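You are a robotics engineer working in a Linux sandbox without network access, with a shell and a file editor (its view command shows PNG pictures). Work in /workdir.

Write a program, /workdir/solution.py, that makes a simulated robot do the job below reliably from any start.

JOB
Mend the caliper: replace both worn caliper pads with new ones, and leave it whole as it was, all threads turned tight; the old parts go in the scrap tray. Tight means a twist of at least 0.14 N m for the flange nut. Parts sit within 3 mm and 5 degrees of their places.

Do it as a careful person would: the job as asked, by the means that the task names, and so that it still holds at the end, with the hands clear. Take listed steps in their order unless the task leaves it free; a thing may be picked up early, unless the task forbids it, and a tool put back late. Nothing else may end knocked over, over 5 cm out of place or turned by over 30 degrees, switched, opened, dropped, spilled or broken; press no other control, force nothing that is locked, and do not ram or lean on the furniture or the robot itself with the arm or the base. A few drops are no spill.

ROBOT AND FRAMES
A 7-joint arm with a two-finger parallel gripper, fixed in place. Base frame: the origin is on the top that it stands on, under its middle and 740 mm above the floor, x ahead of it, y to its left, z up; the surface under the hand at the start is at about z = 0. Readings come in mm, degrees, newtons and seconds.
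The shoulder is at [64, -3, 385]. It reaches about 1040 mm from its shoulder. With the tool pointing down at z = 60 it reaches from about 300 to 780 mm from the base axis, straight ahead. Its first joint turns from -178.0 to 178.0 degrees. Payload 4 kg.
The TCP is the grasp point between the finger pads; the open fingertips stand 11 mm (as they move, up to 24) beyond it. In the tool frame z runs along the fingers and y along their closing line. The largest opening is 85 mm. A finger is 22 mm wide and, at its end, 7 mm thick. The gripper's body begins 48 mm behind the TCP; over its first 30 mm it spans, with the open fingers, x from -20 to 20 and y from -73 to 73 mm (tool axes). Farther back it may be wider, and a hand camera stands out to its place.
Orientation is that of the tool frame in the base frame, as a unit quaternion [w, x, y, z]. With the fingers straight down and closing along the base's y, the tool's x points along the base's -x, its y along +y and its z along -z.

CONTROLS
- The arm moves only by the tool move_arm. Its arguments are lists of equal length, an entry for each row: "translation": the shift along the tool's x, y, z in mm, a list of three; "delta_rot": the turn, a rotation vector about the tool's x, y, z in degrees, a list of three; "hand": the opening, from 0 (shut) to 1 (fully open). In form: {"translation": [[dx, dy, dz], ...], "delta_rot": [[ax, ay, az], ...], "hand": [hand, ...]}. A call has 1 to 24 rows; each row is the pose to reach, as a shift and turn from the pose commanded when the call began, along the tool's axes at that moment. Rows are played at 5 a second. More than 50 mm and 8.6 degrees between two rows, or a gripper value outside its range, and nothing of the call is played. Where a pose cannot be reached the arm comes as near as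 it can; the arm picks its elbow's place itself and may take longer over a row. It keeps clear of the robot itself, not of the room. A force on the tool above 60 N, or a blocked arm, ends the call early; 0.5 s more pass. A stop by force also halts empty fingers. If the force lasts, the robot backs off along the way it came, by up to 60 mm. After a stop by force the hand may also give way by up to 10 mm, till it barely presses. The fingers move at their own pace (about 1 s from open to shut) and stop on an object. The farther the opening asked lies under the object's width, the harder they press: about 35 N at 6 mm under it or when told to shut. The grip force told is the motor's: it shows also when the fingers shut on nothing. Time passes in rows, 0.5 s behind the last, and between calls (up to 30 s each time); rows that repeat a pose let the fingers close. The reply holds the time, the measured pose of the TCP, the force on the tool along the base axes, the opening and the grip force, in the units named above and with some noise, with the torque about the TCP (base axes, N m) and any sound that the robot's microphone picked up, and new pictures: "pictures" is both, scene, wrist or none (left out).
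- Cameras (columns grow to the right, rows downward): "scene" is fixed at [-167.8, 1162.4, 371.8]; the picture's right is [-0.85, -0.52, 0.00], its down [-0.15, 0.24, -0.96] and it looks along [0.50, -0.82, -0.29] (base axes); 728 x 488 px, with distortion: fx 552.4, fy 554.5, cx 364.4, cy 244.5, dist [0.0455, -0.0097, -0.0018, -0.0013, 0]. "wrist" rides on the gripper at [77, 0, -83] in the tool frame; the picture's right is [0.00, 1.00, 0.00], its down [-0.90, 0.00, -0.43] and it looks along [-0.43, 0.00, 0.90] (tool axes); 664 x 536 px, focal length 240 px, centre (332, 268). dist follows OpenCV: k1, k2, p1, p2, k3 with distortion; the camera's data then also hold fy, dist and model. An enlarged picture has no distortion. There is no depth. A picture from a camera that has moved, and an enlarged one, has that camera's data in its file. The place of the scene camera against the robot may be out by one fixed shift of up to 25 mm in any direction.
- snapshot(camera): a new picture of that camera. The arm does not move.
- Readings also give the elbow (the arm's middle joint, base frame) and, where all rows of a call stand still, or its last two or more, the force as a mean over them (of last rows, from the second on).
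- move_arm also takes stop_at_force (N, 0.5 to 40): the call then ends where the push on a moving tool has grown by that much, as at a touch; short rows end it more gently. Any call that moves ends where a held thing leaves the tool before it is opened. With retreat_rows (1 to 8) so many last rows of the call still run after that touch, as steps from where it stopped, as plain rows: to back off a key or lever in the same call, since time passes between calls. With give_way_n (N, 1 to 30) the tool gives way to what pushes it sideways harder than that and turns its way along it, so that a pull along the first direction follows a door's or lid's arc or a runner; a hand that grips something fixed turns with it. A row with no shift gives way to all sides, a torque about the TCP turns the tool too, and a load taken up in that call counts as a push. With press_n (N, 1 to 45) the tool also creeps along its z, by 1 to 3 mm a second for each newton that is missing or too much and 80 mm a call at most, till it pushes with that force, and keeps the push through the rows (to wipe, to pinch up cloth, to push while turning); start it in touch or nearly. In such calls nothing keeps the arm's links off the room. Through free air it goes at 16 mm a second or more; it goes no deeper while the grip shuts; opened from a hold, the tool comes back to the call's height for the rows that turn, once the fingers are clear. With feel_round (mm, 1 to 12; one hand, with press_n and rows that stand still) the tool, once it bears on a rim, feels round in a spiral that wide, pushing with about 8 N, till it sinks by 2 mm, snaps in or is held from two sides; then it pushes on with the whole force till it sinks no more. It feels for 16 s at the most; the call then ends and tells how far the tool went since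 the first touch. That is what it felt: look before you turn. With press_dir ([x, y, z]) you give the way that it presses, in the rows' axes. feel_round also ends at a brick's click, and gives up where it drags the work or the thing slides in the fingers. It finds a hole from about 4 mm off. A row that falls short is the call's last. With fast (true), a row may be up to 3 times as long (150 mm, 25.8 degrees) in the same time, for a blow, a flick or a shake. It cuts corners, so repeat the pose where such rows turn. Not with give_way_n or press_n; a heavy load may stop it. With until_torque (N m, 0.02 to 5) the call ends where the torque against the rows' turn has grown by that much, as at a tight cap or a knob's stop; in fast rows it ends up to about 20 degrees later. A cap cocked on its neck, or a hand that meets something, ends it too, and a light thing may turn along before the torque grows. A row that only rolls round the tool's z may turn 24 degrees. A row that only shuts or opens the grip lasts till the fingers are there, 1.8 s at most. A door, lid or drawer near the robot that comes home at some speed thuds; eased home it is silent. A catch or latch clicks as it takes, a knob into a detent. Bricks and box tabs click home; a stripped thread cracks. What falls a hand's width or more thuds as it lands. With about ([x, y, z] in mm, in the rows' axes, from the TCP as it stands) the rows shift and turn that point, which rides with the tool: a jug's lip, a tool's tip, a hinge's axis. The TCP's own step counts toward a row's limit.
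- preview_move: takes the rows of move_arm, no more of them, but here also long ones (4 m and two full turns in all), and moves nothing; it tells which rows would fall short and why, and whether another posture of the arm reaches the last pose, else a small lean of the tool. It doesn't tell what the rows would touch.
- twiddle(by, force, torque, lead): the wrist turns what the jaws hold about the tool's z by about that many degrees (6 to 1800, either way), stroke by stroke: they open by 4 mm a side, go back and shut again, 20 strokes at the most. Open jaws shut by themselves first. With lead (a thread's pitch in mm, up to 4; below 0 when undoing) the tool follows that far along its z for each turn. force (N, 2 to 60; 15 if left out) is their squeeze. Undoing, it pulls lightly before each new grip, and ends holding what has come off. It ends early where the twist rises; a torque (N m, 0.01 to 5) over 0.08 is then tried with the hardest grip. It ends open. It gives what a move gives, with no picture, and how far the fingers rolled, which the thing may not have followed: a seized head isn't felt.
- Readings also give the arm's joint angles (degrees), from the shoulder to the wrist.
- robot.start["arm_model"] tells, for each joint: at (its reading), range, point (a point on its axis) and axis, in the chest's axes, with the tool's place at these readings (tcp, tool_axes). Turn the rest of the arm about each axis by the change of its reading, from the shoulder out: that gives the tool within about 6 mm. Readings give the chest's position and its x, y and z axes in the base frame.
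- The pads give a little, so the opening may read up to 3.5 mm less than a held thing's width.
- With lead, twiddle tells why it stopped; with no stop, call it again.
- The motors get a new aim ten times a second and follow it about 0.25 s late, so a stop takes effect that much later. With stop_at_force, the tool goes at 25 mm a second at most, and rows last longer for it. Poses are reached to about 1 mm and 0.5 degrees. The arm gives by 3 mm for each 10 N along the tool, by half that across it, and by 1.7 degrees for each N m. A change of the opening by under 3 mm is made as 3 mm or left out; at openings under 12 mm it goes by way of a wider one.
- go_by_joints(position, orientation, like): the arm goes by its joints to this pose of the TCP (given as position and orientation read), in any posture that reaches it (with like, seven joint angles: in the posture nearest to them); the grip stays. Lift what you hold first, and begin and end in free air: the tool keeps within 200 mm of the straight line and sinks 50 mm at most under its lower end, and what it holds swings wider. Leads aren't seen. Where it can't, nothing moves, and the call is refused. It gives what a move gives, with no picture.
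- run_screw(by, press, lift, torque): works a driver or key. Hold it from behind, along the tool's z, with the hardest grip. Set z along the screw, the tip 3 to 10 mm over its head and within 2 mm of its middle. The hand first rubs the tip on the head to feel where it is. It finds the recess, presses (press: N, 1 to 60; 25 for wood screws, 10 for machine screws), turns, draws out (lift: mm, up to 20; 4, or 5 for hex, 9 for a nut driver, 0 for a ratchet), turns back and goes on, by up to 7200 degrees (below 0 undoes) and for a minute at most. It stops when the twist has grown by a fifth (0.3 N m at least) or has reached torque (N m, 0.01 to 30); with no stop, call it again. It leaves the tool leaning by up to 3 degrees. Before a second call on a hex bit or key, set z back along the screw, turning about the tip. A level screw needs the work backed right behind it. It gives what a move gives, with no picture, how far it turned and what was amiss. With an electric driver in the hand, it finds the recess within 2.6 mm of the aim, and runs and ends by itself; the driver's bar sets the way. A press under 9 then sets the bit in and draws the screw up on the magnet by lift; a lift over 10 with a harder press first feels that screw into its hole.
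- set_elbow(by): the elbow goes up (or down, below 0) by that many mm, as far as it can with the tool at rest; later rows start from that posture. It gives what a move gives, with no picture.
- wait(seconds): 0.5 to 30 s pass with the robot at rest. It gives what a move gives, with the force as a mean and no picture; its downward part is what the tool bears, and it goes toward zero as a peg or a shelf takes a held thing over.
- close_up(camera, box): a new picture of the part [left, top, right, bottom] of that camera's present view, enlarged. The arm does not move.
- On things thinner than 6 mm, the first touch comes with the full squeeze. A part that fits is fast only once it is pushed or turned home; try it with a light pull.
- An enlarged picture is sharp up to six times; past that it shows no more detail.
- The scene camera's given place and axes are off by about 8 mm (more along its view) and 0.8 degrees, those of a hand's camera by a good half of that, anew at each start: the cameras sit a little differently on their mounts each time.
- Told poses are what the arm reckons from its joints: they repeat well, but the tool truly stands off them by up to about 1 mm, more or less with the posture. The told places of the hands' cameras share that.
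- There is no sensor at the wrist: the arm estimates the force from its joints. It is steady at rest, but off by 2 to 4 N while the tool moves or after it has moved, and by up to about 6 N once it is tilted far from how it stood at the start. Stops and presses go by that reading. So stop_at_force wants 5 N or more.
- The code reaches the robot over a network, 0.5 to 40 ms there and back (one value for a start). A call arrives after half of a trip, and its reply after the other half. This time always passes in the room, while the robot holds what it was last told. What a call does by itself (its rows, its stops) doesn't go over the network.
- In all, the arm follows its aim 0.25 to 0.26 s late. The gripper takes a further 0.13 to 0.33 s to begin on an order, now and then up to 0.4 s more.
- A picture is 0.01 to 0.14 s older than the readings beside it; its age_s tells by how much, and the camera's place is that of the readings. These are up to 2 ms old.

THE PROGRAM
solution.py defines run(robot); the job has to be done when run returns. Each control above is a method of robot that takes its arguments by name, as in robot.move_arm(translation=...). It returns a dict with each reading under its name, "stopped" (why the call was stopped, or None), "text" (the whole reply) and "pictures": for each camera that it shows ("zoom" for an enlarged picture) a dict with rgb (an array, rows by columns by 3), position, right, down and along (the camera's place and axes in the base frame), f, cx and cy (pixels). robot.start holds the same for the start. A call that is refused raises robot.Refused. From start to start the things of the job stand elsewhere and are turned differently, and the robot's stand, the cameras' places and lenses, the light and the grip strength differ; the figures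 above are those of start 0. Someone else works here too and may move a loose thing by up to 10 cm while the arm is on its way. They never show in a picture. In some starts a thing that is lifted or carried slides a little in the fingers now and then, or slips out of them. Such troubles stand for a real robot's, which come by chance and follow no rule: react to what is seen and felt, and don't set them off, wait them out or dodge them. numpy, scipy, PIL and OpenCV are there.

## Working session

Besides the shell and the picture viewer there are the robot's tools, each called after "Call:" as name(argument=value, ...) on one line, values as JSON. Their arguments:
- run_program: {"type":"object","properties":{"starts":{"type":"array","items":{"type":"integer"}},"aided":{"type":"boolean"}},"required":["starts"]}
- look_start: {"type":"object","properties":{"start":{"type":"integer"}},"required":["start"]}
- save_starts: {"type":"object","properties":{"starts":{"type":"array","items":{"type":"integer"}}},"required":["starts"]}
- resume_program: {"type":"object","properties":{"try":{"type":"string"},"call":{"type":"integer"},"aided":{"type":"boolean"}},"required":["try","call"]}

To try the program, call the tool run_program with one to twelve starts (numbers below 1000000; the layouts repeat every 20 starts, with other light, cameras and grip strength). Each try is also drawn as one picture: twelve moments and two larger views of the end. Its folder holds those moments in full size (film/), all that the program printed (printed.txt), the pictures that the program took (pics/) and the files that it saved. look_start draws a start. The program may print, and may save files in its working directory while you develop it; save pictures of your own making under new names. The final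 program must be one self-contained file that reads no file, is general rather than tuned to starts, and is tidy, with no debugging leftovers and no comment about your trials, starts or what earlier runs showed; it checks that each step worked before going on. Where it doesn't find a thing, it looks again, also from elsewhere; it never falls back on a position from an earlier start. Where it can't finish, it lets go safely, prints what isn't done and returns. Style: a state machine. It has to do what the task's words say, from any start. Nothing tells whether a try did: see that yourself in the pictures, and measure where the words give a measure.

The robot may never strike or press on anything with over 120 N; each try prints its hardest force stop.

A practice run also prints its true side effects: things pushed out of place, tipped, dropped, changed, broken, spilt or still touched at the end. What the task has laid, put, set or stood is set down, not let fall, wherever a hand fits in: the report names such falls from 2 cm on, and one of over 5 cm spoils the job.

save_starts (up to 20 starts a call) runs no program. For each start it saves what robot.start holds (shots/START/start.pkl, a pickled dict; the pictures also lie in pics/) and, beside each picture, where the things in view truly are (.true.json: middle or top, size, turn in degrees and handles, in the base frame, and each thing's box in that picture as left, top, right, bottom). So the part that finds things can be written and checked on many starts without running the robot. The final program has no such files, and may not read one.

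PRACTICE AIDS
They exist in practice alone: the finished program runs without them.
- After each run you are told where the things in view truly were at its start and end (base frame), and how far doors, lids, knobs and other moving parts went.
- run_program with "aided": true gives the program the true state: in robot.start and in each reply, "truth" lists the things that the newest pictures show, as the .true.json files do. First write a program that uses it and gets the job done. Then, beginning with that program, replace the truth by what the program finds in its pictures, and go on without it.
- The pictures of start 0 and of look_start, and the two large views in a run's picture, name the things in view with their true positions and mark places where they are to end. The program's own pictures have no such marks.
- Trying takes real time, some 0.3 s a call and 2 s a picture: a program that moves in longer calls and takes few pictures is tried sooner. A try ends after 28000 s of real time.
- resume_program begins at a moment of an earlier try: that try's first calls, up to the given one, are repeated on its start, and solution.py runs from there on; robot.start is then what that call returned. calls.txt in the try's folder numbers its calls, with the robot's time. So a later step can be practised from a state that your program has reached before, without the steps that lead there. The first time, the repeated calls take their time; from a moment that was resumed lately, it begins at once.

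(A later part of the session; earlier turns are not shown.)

```bash
cd /workdir; cat src/b_robot.py
```

```text
# ------------------------------------------------------------------------------------------------------ the robot

FLIP = np.diag([-1.0, 1.0, -1.0, 1.0])
FULL_OPENING, ROWS_PER_CALL, STROKE = 85.0, 24, 239.0
TRAVEL_LEVEL, SWING_DIP = 140.0, 50.0


def bearing(place):
    return np.degrees(np.arctan2(place[1, 3], place[0, 3] - 60))


def wrist_angle(hand):
    """About where the arm's last joint stands when the hand has this pose."""
    return wrap(yaw_of(hand) + 180 - bearing(hand))


def strain(hand):
    """How awkward a pose is for the arm: by the turn of its wrist, and by a hand that leans away from it."""
    return abs(wrist_angle(hand)) + 400 * max(hand[:2, 2] @ hand[:2, 3] / norm(hand[:2, 3]), 0)


def lookout(point, height, wrist, aside=50.0):
    """A pose of the hand for looking down at a point, with the TCP so far aside that the camera is over it."""
    place = pose((*point[:2], height))
    return place @ pose(yaw=wrist - 180 + bearing(place)) @ pose((aside, 0, 0))


class Arm:
    """Moves the hand. Every move is reckoned from where the hand is measured to be."""

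    def __init__(self, robot):
        self.robot, self.reading, self.opening = robot, robot.start, FULL_OPENING
        model = robot.start['arm_model']
        shoulder, elbow, wrist = np.array(model['point'])[[1, 3, 5]]
        self.shoulder, self.hand_length = shoulder + robot.start['chest position'], norm(wrist - model['tcp'])
        self.length = norm(elbow - shoulder) + norm(wrist - elbow)

    @property
    def hand(self):
        tool = pose(self.reading['position'])
        tool[:3, :3] = Rotation.from_quat(np.roll(self.reading['orientation'], -1)).as_matrix()
        return tool @ FLIP

    @property
    def gap(self):
        return self.reading['finger_gap']

    def holds(self, width):
        return self.reading['gripper_force'] > 5 and abs(self.gap - width) < 4

    def call(self, control, **arguments):
        """Works a control of the robot, and tells whether a touch that was asked for ended it."""
        try:
            self.reading = getattr(self.robot, control)(**arguments)
        except self.robot.Refused as refusal:
            raise Trouble(f'a move was refused: {refusal}')
        stopped = self.reading['stopped']
        if stopped and 'as much as was asked' not in stopped:
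            raise Trouble(stopped)
        return bool(stopped)

    def _play(self, steps, openings, **options):
        """Plays rows that are given in the hand's frame."""
        steps = FLIP @ np.array(steps) @ FLIP
        self.opening = openings[-1]
        return self.call('move_arm', translation=steps[:, :3, 3].tolist(),
                         delta_rot=Rotation.from_matrix(steps[:, :3, :3]).as_rotvec(degrees=True).tolist(),
                         hand=[opening / FULL_OPENING for opening in openings], **options)

    def _path(self, waypoints, step):
        """Poses in short steps through the waypoints, turning the way round that the wrist can go."""
        def unwound(place, wrist):
            yaw, pitch, roll = Rotation.from_matrix(place[:3, :3]).as_euler('ZYX', degrees=True)
            return np.array([*place[:3, 3], yaw + 360 * round((wrist - 180 + bearing(place) - yaw) / 360), pitch, roll])

        rows = [unwound(self.hand, self.reading['joint angles'][-1])]
        for waypoint in waypoints:
            start, end = rows[-1], unwound(waypoint, 0)
            count = int(max(norm((end - start)[:3]) / step, np.abs(end - start)[3:].sum() / 7.5)) + 1
            rows += list(np.linspace(start, end, count + 1)[1:])
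        return [pose(row[:3], *row[3:]) for row in rows[1:] + rows[-1:]]

    def go(self, *waypoints, opening=None, step=40, **options):
        """Moves through the waypoints, and tells whether a touch ended the move."""
        path, opening = self._path(waypoints, step), self.opening if opening is None else opening
        for first in range(0, len(path), ROWS_PER_CALL):
            steps = [inv(self.hand) @ place for place in path[first:first + ROWS_PER_CALL]]
            if self._play(steps, [opening] * len(steps), **options):
                return True
        if not options and (apart(self.hand, path[-1]) > 8 or lean(self.hand, path[-1]) > 4):
            raise Trouble('the arm fell short of a pose')
        return False

    def travel(self, target, load=(), opening=None):
        """Goes up, across and down, with the fingers and a load over everything. Midway it may change its posture."""
        points = np.vstack([[(0, 0, -25)], *load])
        level = TRAVEL_LEVEL - min((points @ place[2, :3]).min() for place in (self.hand, target, np.eye(4)))
        if self.hand[2, 3] < level - 5:
            self.go(raised(self.hand, level - self.hand[2, 3]))
        self.raise_elbow()
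        above, flipped = raised(target, max(level - target[2, 3], 0)), abs(self.reading['joint angles'][4]) > 110
        if max(lean(self.hand), lean(target)) > 10:
            change = norm((target - self.hand)[:2, 3]) > 20
        else:
            change = flipped or abs(wrist_angle(target) - wrist_angle(self.hand)) > 60
        if change:
            midway = (self.hand + above)[:3, 3] / 2 + (0, 0, SWING_DIP)
            clear_of_post = np.interp(bearing(pose(midway)), (45, 65), (380, 500))
            midway[:2] *= np.clip(norm(midway[:2]), clear_of_post, 600) / norm(midway[:2])
            self.go(raised(self.hand, SWING_DIP) if flipped else pose(midway, yaw_of(self.hand)))
            self.swing(pose(midway, yaw_of(target)))
        self.go(above, target, opening=opening)

    def raise_elbow(self):
        """Brings the elbow back up when turning the wrist has swung it aside."""
        if abs(self.reading['joint angles'][2]) > 30 and lean(self.hand) < 10:
            self.call('set_elbow', by=250)

    def swing(self, target):
        """Goes by the joints to a pose in free air, with the wrist unflipped and the elbow away from the post."""
        tool = target @ FLIP
        orientation = np.roll(Rotation.from_matrix(tool[:3, :3]).as_quat(), 1)
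        self.call('go_by_joints', position=tool[:3, 3].tolist(), orientation=orientation.tolist(),
                  like=[float(bearing(target)) - 10, 30, -15, 100, 0, 55, float(wrist_angle(target))])

    def round_post(self):
        """Brings a hand that is far round to the left forward at arm's length, so that the elbow clears the post."""
        if bearing(self.hand) > 72:
            outward = self.hand
            outward[:2, 3] *= 600 / norm(outward[:2, 3])
            self.go(outward, pose(yaw=62 - bearing(outward)) @ outward)

    def reaches(self, target):
        """Whether the arm can hold the hand at a pose, and lift it from there."""
        x, y, z = (apply(target, (0, 0, self.hand_length)) - self.shoulder) / self.length
        return norm((x, y, max(z, 0))) > 0.36 and norm((x, y, z)) < 0.98

    def lower(self, target, depth=0.0, beyond=0.0):
        """Comes straight down on a pose whose last stretch leads into something; tells how far above it that ended."""
        for height in (12, 4):
            above = raised(target, depth + height)
            if self.hand[2, 3] > above[2, 3] - 2 and self.go(above, step=10, stop_at_force=15):
                return self.hand[2, 3] - target[2, 3]
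        last = np.inf
        while self.go(raised(target, -beyond), step=2.5, stop_at_force=8):
            short = self.hand[2, 3] - target[2, 3]
            if short < 2 or short > last - 1:
                break
            last = short
        return self.hand[2, 3] - target[2, 3]

    def pull(self, height):
        """Lifts slowly, and tells whether what is held came along freely."""
        target = raised(self.hand, height)
        return any(not self.go(target, step=4, stop_at_force=12) for _ in range(2))

    def set_fingers(self, opening):
        self._play([np.eye(4)] * 2, [opening] * 2)

    def screw(self, angle, dwell=0.0):
        """Turns a held nut down its thread (up, below 0), and keeps up the twist for some seconds."""
        self._play([pose((0, 0, -angle / 360 * THREAD_PITCH), -angle)] * 2, [0, 0])
        if dwell:
            self.call('wait', seconds=dwell)

    def stroke(self, way, opening):
        """Takes a nut, turns it along its thread (1 tightens, -1 undoes), lets go and turns back."""
        angles = np.linspace(0, way * STROKE, 11)
        forth = [pose((0, 0, -angle / 360 * THREAD_PITCH), -angle) for angle in (*angles, angles[-1])]
        back = [forth[-1] @ pose(yaw=angle) for angle in (*angles, angles[-1])]
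        self._play(forth + back, [0] * len(forth) + [opening] * len(back))


class Eye:
    """Takes pictures with the hand camera."""

    def __init__(self, arm):
        self.arm, self.first = arm, arm.robot.snapshot(camera='wrist')['pictures']['wrist']
        self.told, self.mount = inv(arm.hand) @ camera_pose(self.first), np.eye(4)
        self.size = np.array(self.first['rgb'].shape[1::-1])
        width, height = self.size
        grey_palm = self.first['rgb'][height - 36:height - 6, width // 2 - 60:width // 2 + 60].mean(axis=(0, 1))
        self.white = grey_palm / grey_palm.mean()

    def view(self, picture):
        hand = camera_pose(picture) @ inv(self.told)
        hand[:3, 3] = self.arm.hand[:3, 3]
        return View(picture, hand @ self.told @ self.mount, self.white, hand, self.arm.gap)

    def whole(self):
        return self.view(self.arm.robot.snapshot(camera='wrist')['pictures']['wrist'])

    def look(self, points, margin=12):
        """An enlarged view of some points and their surroundings."""
        local = apply(inv(self.arm.hand @ self.told @ self.mount), points)
        local = np.vstack([local + (side * margin, side * margin, 0) for side in (-1, 1)])
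        pixels = local[:, :2] / local[:, 2:].clip(1) * self.first['f'] + (self.first['cx'], self.first['cy'])
        low, high = pixels.min(axis=0).clip(0, self.size), pixels.max(axis=0).clip(0, self.size)
        half = self.size * max(*(high - low) / self.size, 1 / 6) / 2
        middle = ((low + high) / 2).clip(half, self.size - half)
        box = np.round([*(middle - half), *(middle + half)]).astype(int).tolist()
        return self.view(self.arm.robot.close_up(camera='wrist', box=box)['pictures']['zoom'])

    def balance(self, view, shape, place, others):
        """Takes the white balance from the grey faces of a thing."""
        points, colours = view.faces(shape, place, others)
        rgb = view.sample(view.project(points[colours == 'grey'])) + 1
        self.white = self.white * np.median(rgb / rgb.mean(axis=1, keepdims=True), axis=0)
```

```bash
cd /workdir; sed -n 1,360p src/c_job.py
```

```text
# ------------------------------------------------------------------------------------------------------ the parts

class Grip(NamedTuple):
    place: np.ndarray  # of the hand, in the part's frame
    width: float
    opening: float  # of the fingers on their way to the part
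    effort: float  # grips with less are tried first


def grip_at(tips, width, yaw, pitch=0.0, roll=0.0, play=13.0, effort=0.0):
    """A grip with the middle of the fingertips at a point of the part."""
    return Grip(pose(tips, yaw, pitch, roll) @ pose((0, 0, tip_depth(width))), width, width + play, effort)


class Seat(NamedTuple):
    place: np.ndarray
    slack: tuple = LEVEL  # how freely a part sits there
    depth: float = 0.0  # how far it goes in or over something on its way there
    tilt: float = 0.0  # about its lower edge while it is lowered

    @property
    def entry(self):
        return self.place @ pose(pitch=self.tilt)


def grounded(shape, place, floor):
    return raised(place, floor - apply(place, shape.corners)[:, 2].min())


def levelled(shape, place):
    """The pose of a shape turned about its middle till the steepest of its axes is vertical."""
    axis = max((way * axis for axis in place[:3, :3].T for way in (-1, 1)), key=itemgetter(2))
    turn = pose(apply(place, shape.middle))
    turn[:3, :3] = Rotation.align_vectors([(0, 0, 1)], [axis])[0].as_matrix()
    return turn @ pose(-turn[:3, 3]) @ place


def resting(shape, spot=(0, 0), yaw=0, pitch=0, floor=0):
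    """The pose of a shape with its middle over a spot and its lowest corner on a floor."""
    return grounded(shape, pose((*spot, 0), yaw, pitch) @ pose(-shape.middle), floor)


# Seats, in the caliper's frame.
STUDS = [Seat(pose((0, s * STUD_Y, NUT_Z + THREAD_TRAVEL)), THREADED, 6) for s in (-1, 1)]
SLOTS = [Seat(pose((s * SLOT_X, 0, SLOT_Z), 90 + 90 * s), SEATED, 46) for s in (-1, 1)]
BRIDGE = Seat(pose((0, 0, RETAINER_Z)), SEATED, 23)
NUT_PARKS = [Seat(pose((112, y, 0))) for y in (-100, -150, -200, -250)]
RETAINER_PARKS = [Seat(resting(RETAINER, spot)) for spot in ((120, 21), (120, -150), (-88, 0))]
WORN_PARKS, NEW_PARKS = ([Seat(resting(pad, (112, y), 90 * side, 90 * side)) for y in (-240, -280, -320)
                          for side in (1, -1)] for pad in (WORN_PAD, NEW_PAD))
SET_DOWN_SPOTS = [(112, -280, 0), (112, -180, 0), (120, 20, 0), (-190, 60, 0)]
# These are in the tray's frame, turned so that x points toward the caliper.
TRAY_SEATS = [Seat(resting(WORN_PAD, (x, 0), 90 - 90 * side, 90 * side, TRAY_FLOOR), tilt=-21 * side)
              for x in (-38, 34) for side in (1, -1)]


class Kind(NamedTuple):
    name: str
    shape: Shape
    period: int  # the turn about z that leaves it as it was
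    lookalikes: tuple  # turns about z that change its looks only a little
    fallen: float  # the pitch at which it lies after a fall
    seats: list
    parks: list
    grips: list
    reach: float = 4  # how far its edges are sought from where they should be
    held_slack: tuple = GRIPPED


NUT_GRIPS = [grip_at((0, 0, 2.6), NUT_FLATS, yaw) for yaw in range(0, 360, 60)]
BAR_GRIPS = [grip_at((0, 29 * side, 1.5), RETAINER_WIDTH, -90 * side) for side in (1, -1)]
FACE_GRIPS = [grip_at((0, 0, 48.7), PAD_THICKNESS, yaw) for yaw in (-90, 90)]
EDGE_GRIPS = [grip_at((depth * side, 0, height), TAB_WIDTH, 90 - 90 * side, -42, effort=effort) for side in (1, -1)
              for depth, height, effort in ((8.2, 54.9, 200), (3.8, 54.9, 500), (-5.6, 53.5, 800))]
BODY_GRIPS = [grip_at((depth * side, y * end, 22), PAD_HEIGHT, yaw, roll=-side * yaw, play=play, effort=effort)
              for side in (1, -1) for end in (1, -1) for yaw in (-90, 90)
              for depth, y, play, effort in ((3, 29, 10, 500), (1, 29, 6, 700), (2, 48, 9, 1000))]
NUTS = Kind('flange nut', NUT, 60, (0, 20, 40), 0, STUDS, NUT_PARKS, NUT_GRIPS, 2, PINCHED)
RETAINERS = Kind('pad retainer', RETAINER, 180, (0,), 0, [BRIDGE], RETAINER_PARKS, BAR_GRIPS, 8)
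WORN_PADS = Kind('worn pad', WORN_PAD, 360, (0, 180), 90, SLOTS, WORN_PARKS, EDGE_GRIPS + BODY_GRIPS)
NEW_PADS = Kind('new pad', NEW_PAD, 360, (0, 180), 90, SLOTS, NEW_PARKS, FACE_GRIPS + EDGE_GRIPS + BODY_GRIPS)
TRAYS = Kind('scrap tray', TRAY, 180, (0, 90), 0, [], [], [], 8)


class Thread(Enum):
    JAMMED = auto()
    FREE = auto()
    CAUGHT = auto()
    SNUG = auto()
    TIGHT = auto()


class Part:
    """A loose thing, with where it was last seen and how freely it sits there."""

    def __init__(self, kind):
        self.kind, self.shape, self.place, self.slack = kind, kind.shape, None, LEVEL
        self.thread = Thread.CAUGHT  # for a nut on a stud
        self.upset = False  # after a mishap it may rest on top of something, or lean
        self.blocked = []  # the yaws of the hand at which the fingers met something on their way to it

    @property
    def corners(self):
        return apply(self.place, self.shape.corners)

    @property
    def middle(self):
        return apply(self.place, self.shape.middle)


# -------------------------------------------------------------------------------------------------------- the job

SURE, CERTAIN = 0.3, 0.45  # agreements of a fit
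HOVER = 55.0  # the height from which a part is measured before it is gripped
PRISED = 1.3  # how far a seated nut has to force the jaws apart
MOST_STEPS, MOST_TROUBLES = 100, 25


class State(Enum):
    FIND_CALIPER = auto()
    CALIBRATE = auto()
    SURVEY = auto()
    CHOOSE = auto()
    UNDO_NUT = auto()
    PARK = auto()
    SCRAP = auto()
    INSTALL = auto()
    RUN_DOWN_NUT = auto()
    SEAT_NUT = auto()
    TIGHTEN_NUT = auto()
    INSPECT = auto()
    SET_DOWN = auto()
    RECOVER = auto()
    GIVE_UP = auto()
    DONE = auto()


class Job:
    """The state machine. Each state is the method of its name, which returns the next state or raises Trouble."""

    def __init__(self, robot):
        self.arm = Arm(robot)
        self.eye = Eye(self.arm)
        self.caliper, self.calibrated = None, False
        self.tray, self.retainer, self.stands = Part(TRAYS), Part(RETAINERS), []
        self.nuts, self.worn, self.new = ([Part(kind), Part(kind)] for kind in (NUTS, WORN_PADS, NEW_PADS))
        self.part = None  # the one being worked on
        self.grip = self.in_hand = None  # how it is held, and its pose in the hand's frame
        self.steps = self.troubles = 0

    def run(self):
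        state = State.FIND_CALIPER
        while state is not State.DONE:
            try:
                state = getattr(self, state.name.lower())()
            except Trouble as trouble:
                print(f'{state.name}: {trouble}')
                self.troubles += 1
                if self.troubles >= MOST_TROUBLES:
                    state = State.GIVE_UP
                else:
                    state = State.SET_DOWN if self.grip and isinstance(trouble, NoWay) else State.RECOVER

    # What is where

    @property
    def board(self):
        return self.caliper[2, 3]

    def others(self, part):
        """The other parts whose places are known."""
        parts = (self.tray, self.retainer, *self.nuts, *self.worn, *self.new)
        return [other for other in parts if other is not part and other.place is not None]

    def things(self, without=None):
        """The shapes and poses of everything that is known."""
        return [(CALIPER, self.caliper)] + self.stands + [(part.shape, part.place) for part in self.others(without)]

    def held(self, part):
        return part is self.part and self.grip is not None

    def seated(self, part, seat):
        """Whether a part is in a seat of the caliper. A nut is at any height on its stud."""
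        offset = inv(self.caliper @ seat.place) @ part.place
        aside, height, turn = norm(offset[:2, 3]), offset[2, 3], wrap(yaw_of(offset), part.kind.period)
        if part.kind is NUTS:
            home = aside < 5 and -THREAD_TRAVEL - 3 < height < 5
        else:
            home = aside < 4 and abs(height) < 2.5 and abs(turn) < 5
        return home and lean(offset) < 6 and not self.held(part)

    def fitted(self, part):
        return any(self.seated(part, seat) for seat in part.kind.seats)

    def free_seats(self, part):
        return [seat for seat in part.kind.seats if not any(self.seated(other, seat) for other in self.others(part))]

    def on_caliper(self, part):
        return self.held(part) or (np.abs(apply(inv(self.caliper), part.middle)[:2]) < (60, 100)).all()

    def scrapped(self, pad):
        return not self.held(pad) and (np.abs(apply(inv(self.tray.place), pad.corners)) < (88, 93, 45)).all()

    def landed(self, part, place):
        """A pose of a part, brought down on the tray's floor, the board or the bench."""
        middle, floor = apply(place, part.shape.middle), self.board
        if BOARD.distance(apply(inv(self.caliper), [middle]) * (1, 1, 0)) > 0.1:
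            floor -= BOARD_TOP
        elif self.tray in self.others(part) and (np.abs(apply(inv(self.tray.place), middle)[:2]) < 85).all():
            floor += TRAY_FLOOR
        return grounded(part.shape, place, floor)

    def thread_left(self, nut):
        """How far a nut on a stud stands above the retainer."""
        return apply(inv(self.caliper), nut.place[:3, 3])[2] - NUT_Z

    # Looking

    def measure(self, part, guess, slack, anew=False):
        """Fits a part to an enlarged view, near a guess or from a rough one: the agreement, its pose and the slack."""
        view = self.eye.look(apply(guess, part.shape.corners))
        if slack is THREADED:
            caliper = self.caliper_in(view)
            stud = min((caliper @ seat.place for seat in STUDS), key=lambda place: apart(place, guess))
            guess = pose((*stud[:2, 3], guess[2, 3]), yaw_of(guess))
        guesses = [guess @ pose(yaw=turn) for turn in (part.kind.lookalikes if anew or part.kind is NUTS else (0,))]
        if slack is LEVEL:
            guesses = [self.landed(part, guess) for guess in guesses]
        reach = 8 if anew and slack in (LEVEL, LOOSE) else part.kind.reach
        score, place = best_fit(part.shape, guesses, [view], slack, reach, self.things(part))
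        return self.how_it_rests(part, place, view) if part.upset and slack in (LEVEL, LOOSE) else (score, place, slack)

    def how_it_rests(self, part, guess, view):
        """Fits a part as lying on the floor, as perched on something and as leaning, preferring them in that order."""
        others = self.things(part)
        leaning = best_fit(part.shape, [guess], [view], LOOSE, 8, others)
        perched = best_fit(part.shape, [levelled(part.shape, leaning[1])], [view], PERCHED, 8, others)
        lying = best_fit(part.shape, [self.landed(part, perched[1])], [view], LEVEL, 8, others)
        if lying[0] + 0.1 > max(perched[0], leaning[0]):
            return *lying, LEVEL
        return *(perched if perched[0] + 0.02 > leaning[0] else leaning), LOOSE

    def caliper_in(self, view):
        """The caliper as seen from the present posture of the arm, which is what counts for a close fit."""
        return fit(CALIPER, self.caliper, [view], CLAMPED, 4, self.things()[1:])

    def sight(self, part):
        """Measures a part near where it was, and tells whether it is there."""
        if part.place is None:
            return False
        score, place, slack = self.measure(part, part.place, part.slack)
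        if score > SURE:
            part.place, part.slack = place, slack
        return score > SURE

    def search(self, part):
        """Measures a part at the likely places in view: upright, in its free seats, fallen, and on the caliper."""
        view, kind, others = self.eye.whole(), part.kind, self.things(part)

        def possible(place):
            points = apply(place, kind.shape.skin)
            unclaimed = all(apart(place, other) > 12 for shape, other in others if shape is kind.shape)
            return unclaimed and self.room(points, part) > -6 and view.shows(points, others).mean() > 0.3

        def by_outline(pitch, floor, slack):
            postures = [resting(kind.shape, (0, 0), yaw, pitch, floor) for yaw in range(0, kind.period, 4)]
            for place in islice(filter(possible, likely_places(view, kind.shape, postures, self.caliper)), 3):
                yield self.measure(part, place, slack, anew=True)

        yield from by_outline(0, 0, LEVEL)
        if part.place is not None:
            for seat in self.free_seats(part):
                yield self.measure(part, self.caliper @ seat.place, seat.slack, anew=True)
            for floor in (0, RETAINER_Z):
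                yield from by_outline(kind.fallen, floor, LOOSE)

    def sightings(self, part):
        """Searches from above where a part was, and then from above the whole board."""
        near = [] if part.place is None else [lookout(part.middle, 240, *how) for how in ((20, 120), (110,), (-70,))]
        board = [lookout(apply(self.caliper, (0, y, 0)), height, wrist)
                 for y, height, wrist in ((0, 380, 110), (-200, 300, 20), (180, 300, 20), (0, 300, -70))]
        for hand in filter(self.arm.reaches, near + board):
            self.travel(hand, FULL_OPENING)
            if part.place is not None:
                yield self.measure(part, part.place, part.slack)
            yield from self.search(part)

    def locate(self, part):
        """Finds a part where it was, or else goes on looking till it is certain or there is nowhere left to look."""
        if self.sight(part):
            return
        best = (SURE, None, None)
        for sighting in self.sightings(part):
            best = max(best, sighting, key=itemgetter(0))
            if best[0] > CERTAIN:
                break
        if best[1] is None:
            raise Trouble(f'the {part.kind.name} is nowhere to be seen')
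        _, part.place, part.slack = best

    def measure_held(self):
        """Measures how the part sits in the fingers, where it may have slid."""
        part, hand = self.part, self.arm.hand
        if not self.arm.holds(self.grip.width):
            raise Trouble(f'the {part.kind.name} has left the fingers')
        view = self.eye.look(apply(hand @ self.in_hand, part.shape.corners))
        pivot, best = view.hand @ pose((0, 0, -15)), (SURE, view.hand @ self.in_hand)
        for droop in (0, 20, -20, 40, -40):
            swung = pivot @ pose(pitch=droop) @ inv(pivot) @ view.hand @ self.in_hand
            guesses = [raised(swung, -drop) for drop in (0, 5, 10)]
            best = max(best, best_fit(part.shape, guesses, [view], part.kind.held_slack, min(part.kind.reach, 4),
                                      self.things(part), pivot), key=itemgetter(0))
            if best[0] > CERTAIN or part.kind is NUTS:
                break
        part.place, self.in_hand = best[1], inv(view.hand) @ best[1]

    # Moving parts

    def travel(self, hand, opening=None):
        """Moves the hand over everything. The fingers go to the opening only if they are empty."""
        if self.grip:
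            self.arm.travel(hand, [apply(self.in_hand, self.part.shape.corners)])
            self.part.place = self.arm.hand @ self.in_hand
        else:
            self.arm.travel(hand, opening=opening)

    def room(self, points, part):
        """By how much some points keep clear of everything but one part."""
        things = self.things(part) + [(BOARD, self.caliper), (LEAFLET, self.caliper)]
        return min(shape.distance(apply(inv(place), points)).min() for shape, place in things)

    def hand_fits(self, hand, grip, part):
        points = apply(hand, np.vstack([hand_shape(grip.opening).skin, CAMERA_HOUSING.skin]))
        within_range = lean(hand) < 55 and abs(wrist_angle(hand)) < 168 and self.arm.reaches(hand)
        return within_range and self.room(points, part) > -0.5

    def plan(self, part, seats):
        """The easiest grip that suits both where the part is and one of the seats, and that seat."""
        options = []
        for grip in [self.grip._replace(place=inv(self.in_hand))] if self.grip else part.kind.grips:
            for rank, seat in enumerate(seats):
                for turn in range(0, 360, part.kind.period):
                    turned = seat._replace(place=seat.place @ pose(yaw=turn))
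                    hands = [turned.entry @ grip.place] + ([] if self.grip else [part.place @ grip.place])
                    failures = sum(abs(wrap(yaw_of(hands[-1]) - yaw, 180)) < 20 for yaw in part.blocked)
                    effort = grip.effort + 50 * rank + 150 * failures + sum(map(strain, hands))
                    options.append((effort, grip, turned, hands))
        for _, grip, seat, hands in sorted(options, key=itemgetter(0)):
            if all(self.hand_fits(hand, grip, part) for hand in hands):
                return grip, seat
        raise NoWay(f'there is no way to take the {part.kind.name} where it is to go')

    def take(self, part, seats):
        """Picks a part up so that it can go to one of the seats."""
        for _ in range(3):
            grip, before = self.plan(part, seats)[0], part.place
            self.travel(raised(part.place @ grip.place, HOVER), grip.opening)
            self.locate(part)
```

```bash
cd /workdir; sed -n 361,680p src/c_job.py
```

```text
            if apart(part.place, before) < 10 and apart(self.arm.hand, raised(before @ grip.place, HOVER)) < 5:
                break
        else:
            raise Trouble(f'the {part.kind.name} is seen at a different place each time')
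        grip = self.plan(part, seats)[0]
        self.arm.go(raised(part.place @ grip.place, HOVER - 10), opening=grip.opening)
        if self.arm.lower(part.place @ grip.place) > 2.5:
            part.blocked.append(yaw_of(self.arm.hand))
            raise Trouble(f'the fingers met something above the {part.kind.name}')
        self.arm.set_fingers(0)
        if not self.arm.holds(grip.width):
            raise Trouble(f'the fingers missed the {part.kind.name}')
        self.in_hand = inv(grip.place)
        if part.slack is THREADED:
            self.arm.screw(-20)  # the closing fingers may have turned the nut back into its thread
        if not self.arm.pull(50 if part.slack is SEATED else 14):
            raise Trouble(f'the {part.kind.name} is stuck')
        self.grip = grip

    def put(self, part, seats):
        """Sets the held part down in one of the seats, feeling round a little if it doesn't go in."""
        seat = self.plan(part, seats)[1]
        for shift in ((0, 0), (0, 0), (1.2, 0), (-1.2, 0), (0, 1.2), (0, -1.2)):
            self.travel(raised(seat.entry @ inv(self.in_hand), seat.depth + 30))
            self.measure_held()
            target = seat.entry @ pose((*shift, 0)) @ inv(self.in_hand)
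            if seat.depth:
                view = self.eye.look(apply(self.caliper, CALIPER.corners), 0)
                target = self.caliper_in(view) @ inv(self.caliper) @ target
            if self.arm.lower(target, seat.depth, beyond=8) < 3:
                break
            self.arm.go(raised(target, seat.depth + 10), step=5)
        else:
            raise NoWay(f'the {part.kind.name} does not go down into its place')
        part.place, part.slack, part.upset = seat.place, seat.slack, False
        self.let_go()
        self.locate(part)

    def lay_aside(self):
        """Lowers the held part as it hangs on a free spot, and lets it go."""
        taken = np.array([other.middle for other in self.others(self.part)])
        spot = max(apply(self.caliper, SET_DOWN_SPOTS), key=lambda spot: min(*norm(taken - spot, axis=1), 80))
        self.travel(lookout(spot, 170, 0, 0))
        self.arm.lower(raised(self.arm.hand, self.board - self.part.corners[:, 2].min()), beyond=BOARD_TOP + 5)
        self.part.place, self.part.slack = self.arm.hand @ self.in_hand, LEVEL
        self.let_go()

    def let_go(self):
        self.arm.set_fingers(self.grip.opening)
        self.grip = None
        self.arm.go(raised(self.arm.hand, 20), step=10)
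        self.arm.go(raised(self.arm.hand, HOVER - 20))

    def move(self, seats, frame):
        """Brings the part that is being worked on to one of some seats, which are given in a frame."""
        part, seats = self.part, [seat._replace(place=frame @ seat.place) for seat in seats]
        seats = [seat for seat in seats if seat.depth or self.room(apply(seat.place, part.shape.skin), part) > -0.5]
        if not self.grip:
            self.take(part, seats)
        self.put(part, seats)

    # Turning nuts

    def close_in_on_nut(self, wrist):
        """Puts the open fingers round the nut on its stud, with the wrist near an angle."""
        nut = self.part

        def hand():
            hands = [nut.place @ grip.place for grip in NUT_GRIPS]
            return min(hands, key=lambda option: abs(wrist_angle(option) - wrist))

        self.travel(raised(hand(), 40), NUT_GRIPS[0].opening)
        self.measure_nut()
        if self.arm.lower(hand()) > 2.5:
            raise Trouble('the fingers met something above the flange nut')

    def measure_nut(self):
        nut = self.part
        if not self.sight(nut) or not self.fitted(nut):
            raise Trouble('the flange nut is not on its stud')

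    def turn_nut(self, way, strokes):
        """Gives the nut some strokes, and tells how far it is seen to have gone."""
        nut = self.part
        before = self.thread_left(nut)
        for _ in range(strokes):
            self.arm.stroke(way, NUT_GRIPS[0].opening)
        self.arm.go(raised(self.arm.hand, 40))
        nut.place = raised(nut.place, np.clip(before - way * strokes * STROKE / 360 * THREAD_PITCH,
                                              0, THREAD_TRAVEL) - before)
        self.measure_nut()
        return way * (before - self.thread_left(nut))

    def turn_till_prised(self, step, dwell=0.0):
        """Screws the nut down in steps, and tells whether it came to resist so much that it prised the jaws apart."""
        self.close_in_on_nut(120)
        self.arm.set_fingers(0)
        if not self.arm.holds(NUT_FLATS):
            raise Trouble('the fingers missed the flange nut')
        gaps = [self.arm.gap]
        while len(gaps) <= min(240 / step, 20) and gaps[-1] < min(gaps) + PRISED:
            self.arm.screw(step, dwell * (self.arm.reading['gripper_force'] < 30))
            gaps.append(self.arm.gap)
        self.arm.set_fingers(NUT_GRIPS[0].opening)
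        self.turn_nut(1, 0)
        return gaps[-1] >= min(gaps) + PRISED

    # The states

    def find_caliper(self):
        """Looks round, well clear of the wall and of the robot's post, till several views agree on the caliper."""
        self.arm.round_post()
        for direction in (np.clip(bearing(self.arm.hand), 35, 60), 60, 10, -30):
            spot = apply(pose(yaw=direction), (450, 0, 0))
            sightings = [self.sight_caliper(lookout(spot, 390, wrist, 0)) for wrist in (135, 45, -45, -135)]
            support = [sum(score for score, other in sightings if apart(place, other) < 35) for _, place in sightings]
            if max(support) > 0.42:
                score, self.caliper = self.sight_caliper(lookout(sightings[np.argmax(support)][1][:3, 3], 300, -135))
                if score > 0.15:
                    return State.CALIBRATE
        raise Trouble('the caliper is nowhere to be seen')

    def sight_caliper(self, hand):
        """The caliper's likeliest pose as seen from a pose of the hand, after how well it fits."""
        self.arm.travel(hand)
        guess = likeliest_caliper(self.eye.whole())
        view = self.eye.look(apply(guess, CALIPER.corners), 40)
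        return best_fit(CALIPER, [guess], [view], LEVEL, 16, [(RETAINER, raised(guess, RETAINER_Z))])

    def calibrate(self):
        """Looks at the caliper from four sides and at the fingers, to learn how the camera really sits."""
        views, finger_views = [], []
        for wrist, height, opening in ((-135, 230, 85), (-45, 200, 50), (45, 230, 30), (135, 200, 30)):
            self.arm.travel(lookout(self.caliper[:3, 3], height, wrist), opening=opening)
            views.append(self.eye.look(apply(self.caliper, CALIPER.corners)))
            finger_views.append(self.eye.look(apply(self.arm.hand, prism(oblong(-11, 11, -opening / 2, opening / 2),
                                                                         -25, 15)), 18))
        correction, self.caliper = calibrate(views, finger_views, self.caliper)
        retainer = [(RETAINER, raised(self.caliper, RETAINER_Z))]
        if min(agreement(CALIPER, self.caliper, [view], retainer) for view in views) < 0.2:
            raise Trouble('the views of the caliper do not agree')
        self.eye.mount, self.calibrated = self.eye.mount @ correction, True
        self.eye.balance(views[1], CALIPER, self.caliper, retainer)
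        return State.SURVEY

    def survey(self):
        """Finds the tray and the new pads; the other parts are where the caliper holds them."""
        self.locate(self.tray)
        if apply(inv(self.caliper), self.tray.middle)[1] < 0:
            self.caliper = self.caliper @ pose(yaw=180)
        for pad in self.new:
            self.locate(pad)
        for part, seat in zip((self.retainer, *self.nuts, *self.worn), (BRIDGE, *STUDS, *SLOTS)):
            part.place, part.slack = self.caliper @ seat.place, seat.slack
        for nut in self.nuts:
            nut.place = raised(nut.place, -THREAD_TRAVEL)
        self.stands = [(STAND, pad.place) for pad in self.new]
        return State.CHOOSE

    def open_steps(self):
        """The steps that are still to do, in their order, each with its part."""
        pads_due = sorted((pad for pad in self.new if not self.fitted(pad)), key=lambda pad: lean(pad.place) > 20)
        retainer_due = pads_due or not self.fitted(self.retainer)
        steps = []
        for nut in filter(self.on_caliper, self.nuts):
            if retainer_due or nut.thread in (Thread.JAMMED, Thread.FREE):
                threaded = self.fitted(nut) and nut.thread is not Thread.FREE
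                steps.append((State.UNDO_NUT if threaded else State.PARK, nut))
        if pads_due and self.on_caliper(self.retainer):
            steps.append((State.PARK, self.retainer))
        steps += [(State.SCRAP, pad) for pad in self.worn if not self.scrapped(pad)]
        steps += [(State.INSTALL, pad) for pad in pads_due]
        if retainer_due:
            steps.append((State.INSTALL, self.retainer))
        for nut in self.nuts:
            if retainer_due or not self.fitted(nut):
                steps.append((State.INSTALL, nut))
            elif nut.thread is Thread.SNUG:
                steps.append((State.TIGHTEN_NUT, nut))
            elif nut.thread is not Thread.TIGHT:
                steps.append((State.RUN_DOWN_NUT if self.thread_left(nut) > 3 else State.SEAT_NUT, nut))
        return steps

    def choose(self):
        """Picks the next step; what is in the hand is dealt with first."""
        steps = [step for step in self.open_steps() if not self.grip or self.held(step[1])]
        state, self.part = steps[0] if steps else (State.INSPECT, None)
        self.steps += 1
        return state if self.steps < MOST_STEPS else State.GIVE_UP

    def undo_nut(self):
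        self.close_in_on_nut(-120)
        way_left = THREAD_TRAVEL - self.thread_left(self.part)
        self.turn_nut(-1, max(int(way_left / THREAD_PITCH * 360 / STROKE), 0) + 3)
        if self.thread_left(self.part) < THREAD_TRAVEL - 1.5:
            raise Trouble('the flange nut has not come up its thread')
        self.part.thread = Thread.FREE
        return State.CHOOSE

    def park(self):
        """Sets a part down on the board. A nut that proves to be stuck is undone further."""
        self.part.thread = Thread.CAUGHT
        self.move(self.part.kind.parks, self.caliper)
        return State.CHOOSE

    def scrap(self):
        """Lays a worn pad in the tray, nearly flat, with the hand leaning toward the caliper."""
        self.travel(lookout(self.tray.middle, 240, 20, 130))
        for part in [self.tray] + [pad for pad in self.worn if not self.on_caliper(pad)]:
            self.locate(part)
        if self.scrapped(self.part):
            return State.CHOOSE
        toward = np.degrees(np.arctan2(*(self.caliper[:3, 3] - self.tray.middle)[1::-1]))
        frame = pose(self.tray.place[:3, 3], toward + wrap(yaw_of(self.tray.place) - toward, 90))
        try:
            self.move(TRAY_SEATS, frame)
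        except NoWay:
            return State.PARK
        if not self.scrapped(self.part):
            raise Trouble('the worn pad is not in the tray')
        return State.CHOOSE

    def install(self):
        """Puts a new pad, the retainer or a nut in its seat. One that lies awkwardly is first parked."""
        try:
            self.move(self.free_seats(self.part), self.caliper)
        except NoWay:
            return State.PARK
        if not self.fitted(self.part):
            raise Trouble(f'the {self.part.kind.name} is not in its seat')
        return State.CHOOSE

    def run_down_nut(self):
        """Screws the nut down to just above the retainer, with an early look at whether the thread has caught."""
        self.close_in_on_nut(120)
        left = self.thread_left(self.part)
        strokes = 3 if left > THREAD_TRAVEL - 1.5 else max(int((left - 1) / THREAD_PITCH * 360 / STROKE), 1)
        if self.turn_nut(1, strokes) < 0.3 * strokes:
            self.part.thread = Thread.JAMMED
            raise Trouble('the flange nut does not go down its thread')
        return State.CHOOSE

    def seat_nut(self):
        if self.turn_till_prised(20):
            if self.thread_left(self.part) > 2.5:
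                self.part.thread = Thread.JAMMED
                raise Trouble('the flange nut binds above the retainer')
            self.part.thread = Thread.SNUG
        return State.CHOOSE

    def tighten_nut(self):
        """Prising the jaws apart takes 0.2 N m or more, and a weak grip is given time to draw the nut up further."""
        self.part.thread = Thread.TIGHT if self.turn_till_prised(3, dwell=10) else Thread.CAUGHT
        return State.CHOOSE

    def inspect(self):
        """Looks everything over once more and leaves the hand clear."""
        self.travel(lookout(self.tray.middle, 240, 20, 130), FULL_OPENING)
        for part in (self.tray, *self.worn):
            self.locate(part)
        self.travel(lookout(self.caliper[:3, 3], 220, 20, 10))
        for part in (self.retainer, *self.new, *self.nuts):
            self.locate(part)
        if self.open_steps():
            raise Trouble('not everything is as it should be')
        self.travel(raised(self.arm.hand, 100))
        return State.DONE

    def set_down(self):
        """Gets a part that is held badly out of the hand, so that it can be taken anew."""
        self.lay_aside()
        return State.RECOVER

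    def recover(self):
        """Gets the hand clear, or the arm into an easier posture, and finds out what has become of the part."""
        if self.grip and not self.arm.holds(self.grip.width):
            self.grip, self.part.place, self.part.slack = None, self.arm.hand @ self.in_hand, LEVEL
        if not self.grip:
            self.arm.set_fingers(min(max(self.arm.gap + 12, 20), FULL_OPENING))
        load = apply(self.in_hand, self.part.shape.corners) if self.grip else [(0, 0, -25)]
        if apply(self.arm.hand, load)[:, 2].min() < TRAVEL_LEVEL - 10:
            self.arm.go(raised(self.arm.hand, HOVER), step=10)
        else:
            with suppress(Trouble):
                self.arm.raise_elbow()
                self.arm.swing(self.arm.hand)
        if not self.calibrated:
            return State.FIND_CALIPER
        if self.retainer.place is None:
            return State.SURVEY
        if self.part and not self.grip:
            self.part.upset = True
            self.locate(self.part)
        return State.CHOOSE

    def give_up(self):
        """Sets down what is held, gets the hand clear and tells what isn't done."""
        try:
            if self.grip and self.arm.holds(self.grip.width):
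                self.lay_aside()
            self.arm.set_fingers(min(self.arm.gap + 15, FULL_OPENING))
            self.grip = None
            self.arm.go(raised(self.arm.hand, np.clip(220 - self.arm.hand[2, 3], 0, 120)), step=15)
        except Trouble as trouble:
            print(f'The hand may not be clear: {trouble}')
        if self.retainer.place is None:
            print('Not done: the whole job')
        else:
            steps = [f"{state.name.lower().replace('_', ' ')} ({part.kind.name})" for state, part in self.open_steps()]
            print('Not done:', ', '.join(steps) or 'the last inspection')
        return State.DONE


def run(robot):
    Job(robot).run()
```

```bash
cd /workdir; cat dev/wrap.py; echo ------; cat dev/x10.py; echo ------; cat lg.sh; echo -----; cat sm.sh; echo -----; cat dev/mkresume.py; ls runs | tail -20
```

```text
# ---- dev logging
import pickle, traceback, time
_LOG=open('log.txt','w'); _PICS=[]
np.set_printoptions(legacy='1.25',suppress=True,linewidth=200,precision=1)
def _six(M): return np.r_[M[:3,3],Rotation.from_matrix(M[:3,:3]).as_euler('ZYX',degrees=True)].round(1)
_J=[None]
def _log(*a): print(f"{_J[0].arm.reading['clock']:.0f}",*a,file=_LOG,flush=True)
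def _rel(M): return _six(inv(_J[0].caliper)@M) if _J[0].caliper is not None else _six(M)
def _wrap(cls,name,after=None,before=None):
    f=getattr(cls,name)
    def g(self,*a,**k):
        if before: before(self,*a,**k)
        r=f(self,*a,**k)
        if after: after(self,r,*a,**k)
        return r
    setattr(cls,name,g)
for _s in State:
    if _s not in (State.DONE,State.CHOOSE): _wrap(Job,_s.name.lower(),before=lambda self,_n=_s.name:_log('==',_n))
_bf=best_fit
_T=[[]]
_TN={id(CALIPER):'brake caliper',id(NUT):'flange nut',id(RETAINER):'pad retainer',id(NEW_PAD):'new caliper pad',id(WORN_PAD):'worn caliper pad',id(TRAY):'scrap tray'}
def _truth(shape,p):
    m=apply(p,shape.middle); t=[t for t in _T[0] if t['name']==_TN[id(shape)]]
    if not t: return ''
    t=min(t,key=lambda t:norm(t['centre']-m)); d=m-t['centre']
    return f"err {d.round(1)} tilt {t['tilt']}"+(' <<<<' if norm(d)>2.5 else '')
class _Proxy:
    def __init__(s,r): s.r=r
    def __getattr__(s,n):
        f=getattr(s.r,n)
        if n not in('close_up','snapshot'): return f
        def g(**k):
            z=f(**k); _T[0]=z.get('truth',[]); return z
        return g
_N={id(STAND):'stand',id(CALIPER):'caliper',id(NUT):'nut',id(RETAINER):'ret',id(NEW_PAD):'new',id(WORN_PAD):'worn',id(TRAY):'tray'}
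def best_fit(shape,guesses,views,slack,reach,others=(),pivot=None):
    s,p=_bf(shape,guesses,views,slack,reach,others,pivot)
    _log('  fit',_N[id(shape)],'pic',views[0].n,f'{s:.2f}',*(('in hand',_six(inv(views[0].hand)@p)) if pivot is not None else (_rel(p),)),_truth(shape,p))
    _PICS[views[0].n].setdefault('fits',[]).append((_N[id(shape)],p,s,[(_N[id(a)],b) for a,b in others],guesses,slack))
    return s,p
def _view(self,v,picture):
    v.n=len(_PICS); _PICS.append(dict(jpg=cv2.imencode('.png',picture['rgb'])[1].tobytes(),f=picture['f'],cx=picture['cx'],cy=picture['cy'],camera=v.camera,hand=v.hand,gap=v.gap,white=self.white,caliper=_J[0].caliper,truth=_T[0]))
_wrap(Eye,'view',_view)
_wrap(Arm,'lower',lambda self,r,*a,**k:_log('  lower short',round(r,1),'lateral',(self.hand[:2,3]-a[0][:2,3]).round(1),'hand',_rel(self.hand),'F',self.reading['wrist_force'],'q',np.round(self.reading['joint angles']).astype(int)))
_wrap(Arm,'set_fingers',lambda self,r,o:_log('  fingers',o,self.gap,self.reading['gripper_force']))
_G=[]
_wrap(Arm,'screw',lambda self,r,*o:_G.append(self.gap))
_wrap(Job,'turn_till_prised',lambda self,r,*o,**k:(_log('  gaps',*_G),_G.clear()))
_wrap(Arm,'_play',lambda self,r,*a,**k:[_log('  SOUND',l) for l in self.reading['text'].split('\n') if 'sound' in l or 'heard' in l])
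_wrap(Arm,'swing',lambda self,r,t:_log('  swung',np.round(self.reading['joint angles']).astype(int),_six(self.hand)[:4].round()),before=lambda self,t:_log('  swing from',np.round(self.reading['joint angles']).astype(int),np.round(self.reading['elbow']).astype(int)))
_re=Arm.raise_elbow
def _re2(self):
    q=self.reading['joint angles']; h=self.hand; _re(self)
    if q!=self.reading['joint angles']: _log('  elbow',np.round(q).astype(int),np.round(self.reading['joint angles']).astype(int),round(apart(h,self.hand),1))
Arm.raise_elbow=_re2
_go=Arm.go
def _go2(self,*w,**k):
    try: return _go(self,*w,**k)
    except Trouble:
        _log('  go failed: at',_six(self.hand),'aim',[_six(x) for x in w],self.reading['joint angles'],self.reading['text'][:200].replace('\n',' ')); raise
Arm.go=_go2
_wrap(Job,'caliper_in',lambda self,r,v:_log('  caliper',_rel(r)[:4]))
_wrap(Job,'calibrate',lambda self,r:_log('  mount',_six(self.eye.mount),'caliper',_six(self.caliper),'white',self.eye.white.round(2).tolist()))
_print=print
def print(*a,**k):
    _print(*a,**k)
    if 'file' not in k: _log('!!',*a)
def run(robot):
    job=Job(_Proxy(robot)); _J[0]=job
    try:
        #HOOK
        job.run()
    except Exception: _print(traceback.format_exc()[-200:]); _log(traceback.format_exc())
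    _print('clock',job.arm.reading['clock'])
    pickle.dump(_PICS,open('pics.pkl','wb'))
------
_pull=Arm.pull; _seen=set()
def _drop(self,height):
    job=_J[0]; part=job.part
    rng=np.random.default_rng(int(abs(self.reading['clock'])*10))
    if id(part) in _seen or part.kind not in (NEW_PADS,WORN_PADS) or (part.kind is WORN_PADS and part is job.worn[0]): return _pull(self,height)
    _seen.add(id(part))
    h=rng.uniform(18,35) if part.kind is NEW_PADS else rng.uniform(48,58); _pull(self,h)
    d=rng.uniform(-8,8,2); a=rng.uniform(-12,12)
    t=pose((*d,0))@self.hand; t[:3,:3]=pose(yaw=a)[:3,:3]@t[:3,:3]; self.go(t)
    self.set_fingers(self.gap+8); self.set_fingers(0)
    raise Trouble(f'INJECTED drop of {part.kind.name} from {h:.0f} {d.round()} {a:.0f}')
Arm.pull=_drop
def _stop(self):
    if all(map(self.fitted,self.new)) and not self.grip or self.troubles>14: return State.DONE
    return _choose(self)
_choose=Job.choose; Job.choose=_stop
------
#!/bin/bash
sed -E 's/ +/ /g; s/\[ /[/g; s/ \]/]/g; s/\. / /g; s/\.\]/]/g; s/-0([] ])/0\1/g' /workdir/runs/$1/log.txt | cut -c1-170
-----
#!/bin/bash
# sm.sh runprefix : troubles, big errors, final nut turns
for d in /workdir/runs/$1_*; do r=$(basename $d); echo "$r F=$(grep -m1 'fingers 0' $d/log.txt | awk '{print $NF}') nuts $(grep 'fit nut' $d/log.txt | tail -2 | sed -E 's/.*pic [0-9]+ [0-9.]+ \[//; s/\].*//' | awk '{printf "z%.1f past%.0f ", $3, (720-$4)%60}') minscore $(grep -E 'fit (nut|ret|new|worn|tray)' $d/log.txt | grep -v '<<<<' | awk '{print $6,$3}' | sort -n | head -1)"; /workdir/lg.sh $r | grep -E '!!|SOUND|Traceback' | cut -c1-130 | head -8; /workdir/lg.sh $r | grep '<<<<' | grep -v 'fit caliper' | awk '$6>0.3' | cut -c1-110 | head -4; done
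-----
"""mkresume.py run pic part-expr state -> dev/x2.py : restores the job from the log of a run"""
import sys
from pv import *
run,n,part,state=sys.argv[1],int(sys.argv[2]),sys.argv[3],sys.argv[4]
P=pics(run); e=P[n]
am=pickle.load(open('/workdir/shots/0/start.pkl','rb'))['arm_model']
f=[x for x in e['fits']][0]
things=f[3]+[(f[0],f[1])]
first={}
for q in P[18:25]:
    for x in q.get('fits',[]):
        if x[0]=='new' and x[2]>.3: first.setdefault(round(x[1][0,3]/20),x[1])
L=lambda M:'np.array('+repr(np.round(M,6).tolist())+')'
by=lambda k:[b for a,b in things if a==k]
if by('stand'): first=dict(enumerate(by('stand')))
news=by('new'); news=news[::-1] if part=='job.new[0]' else news
out=f'''
def run(robot):
    if 'arm_model' not in robot.start: robot.start['arm_model']={ {k:np.array(v).tolist() for k,v in am.items()} !r}
    job=Job(_Proxy(robot)); _J[0]=job
    job.caliper={L(e['caliper'])}; job.calibrated=True
    job.eye.mount=inv(job.eye.told)@{L(inv(e['hand'])@e['camera'])}; job.eye.white={L(e['white'])}
    job.arm.opening=job.arm.gap
    job.tray.place={L(by('tray')[0])}; job.retainer.place={L(by('ret')[0])}
    for p,q in zip(job.nuts+job.worn+job.new,[{','.join(map(L,by('nut')+by('worn')+news))}]): p.place=q
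    job.stands=[(STAND,q) for q in [{','.join(map(L,first.values()))}]]
    job.part={part}
    job.find_caliper=lambda:State.{state}
    #HOOK
    try: job.run()
    except Exception: _print(traceback.format_exc()[-200:]); _log(traceback.format_exc())
    _print('clock',job.arm.reading['clock'])
    pickle.dump(_PICS,open('pics.pkl','wb'))
'''
if len(sys.argv)>5: out+=f'''
def _stop(self):
    if {sys.argv[5]}: return State.DONE
    return _choose(self)
_choose=Job.choose; Job.choose=_stop
'''
open('/workdir/dev/x2.py','w').write(out)
046_start113
046_start117
046_start119
047_start1019
048_start1019
049_start120
049_start124
049_start133
050_start128
050_start133
051_start128
051_start133
052_start128
052_start133
053_start140
053_start141
053_start143
053_start144
053_start148
053_start153
```

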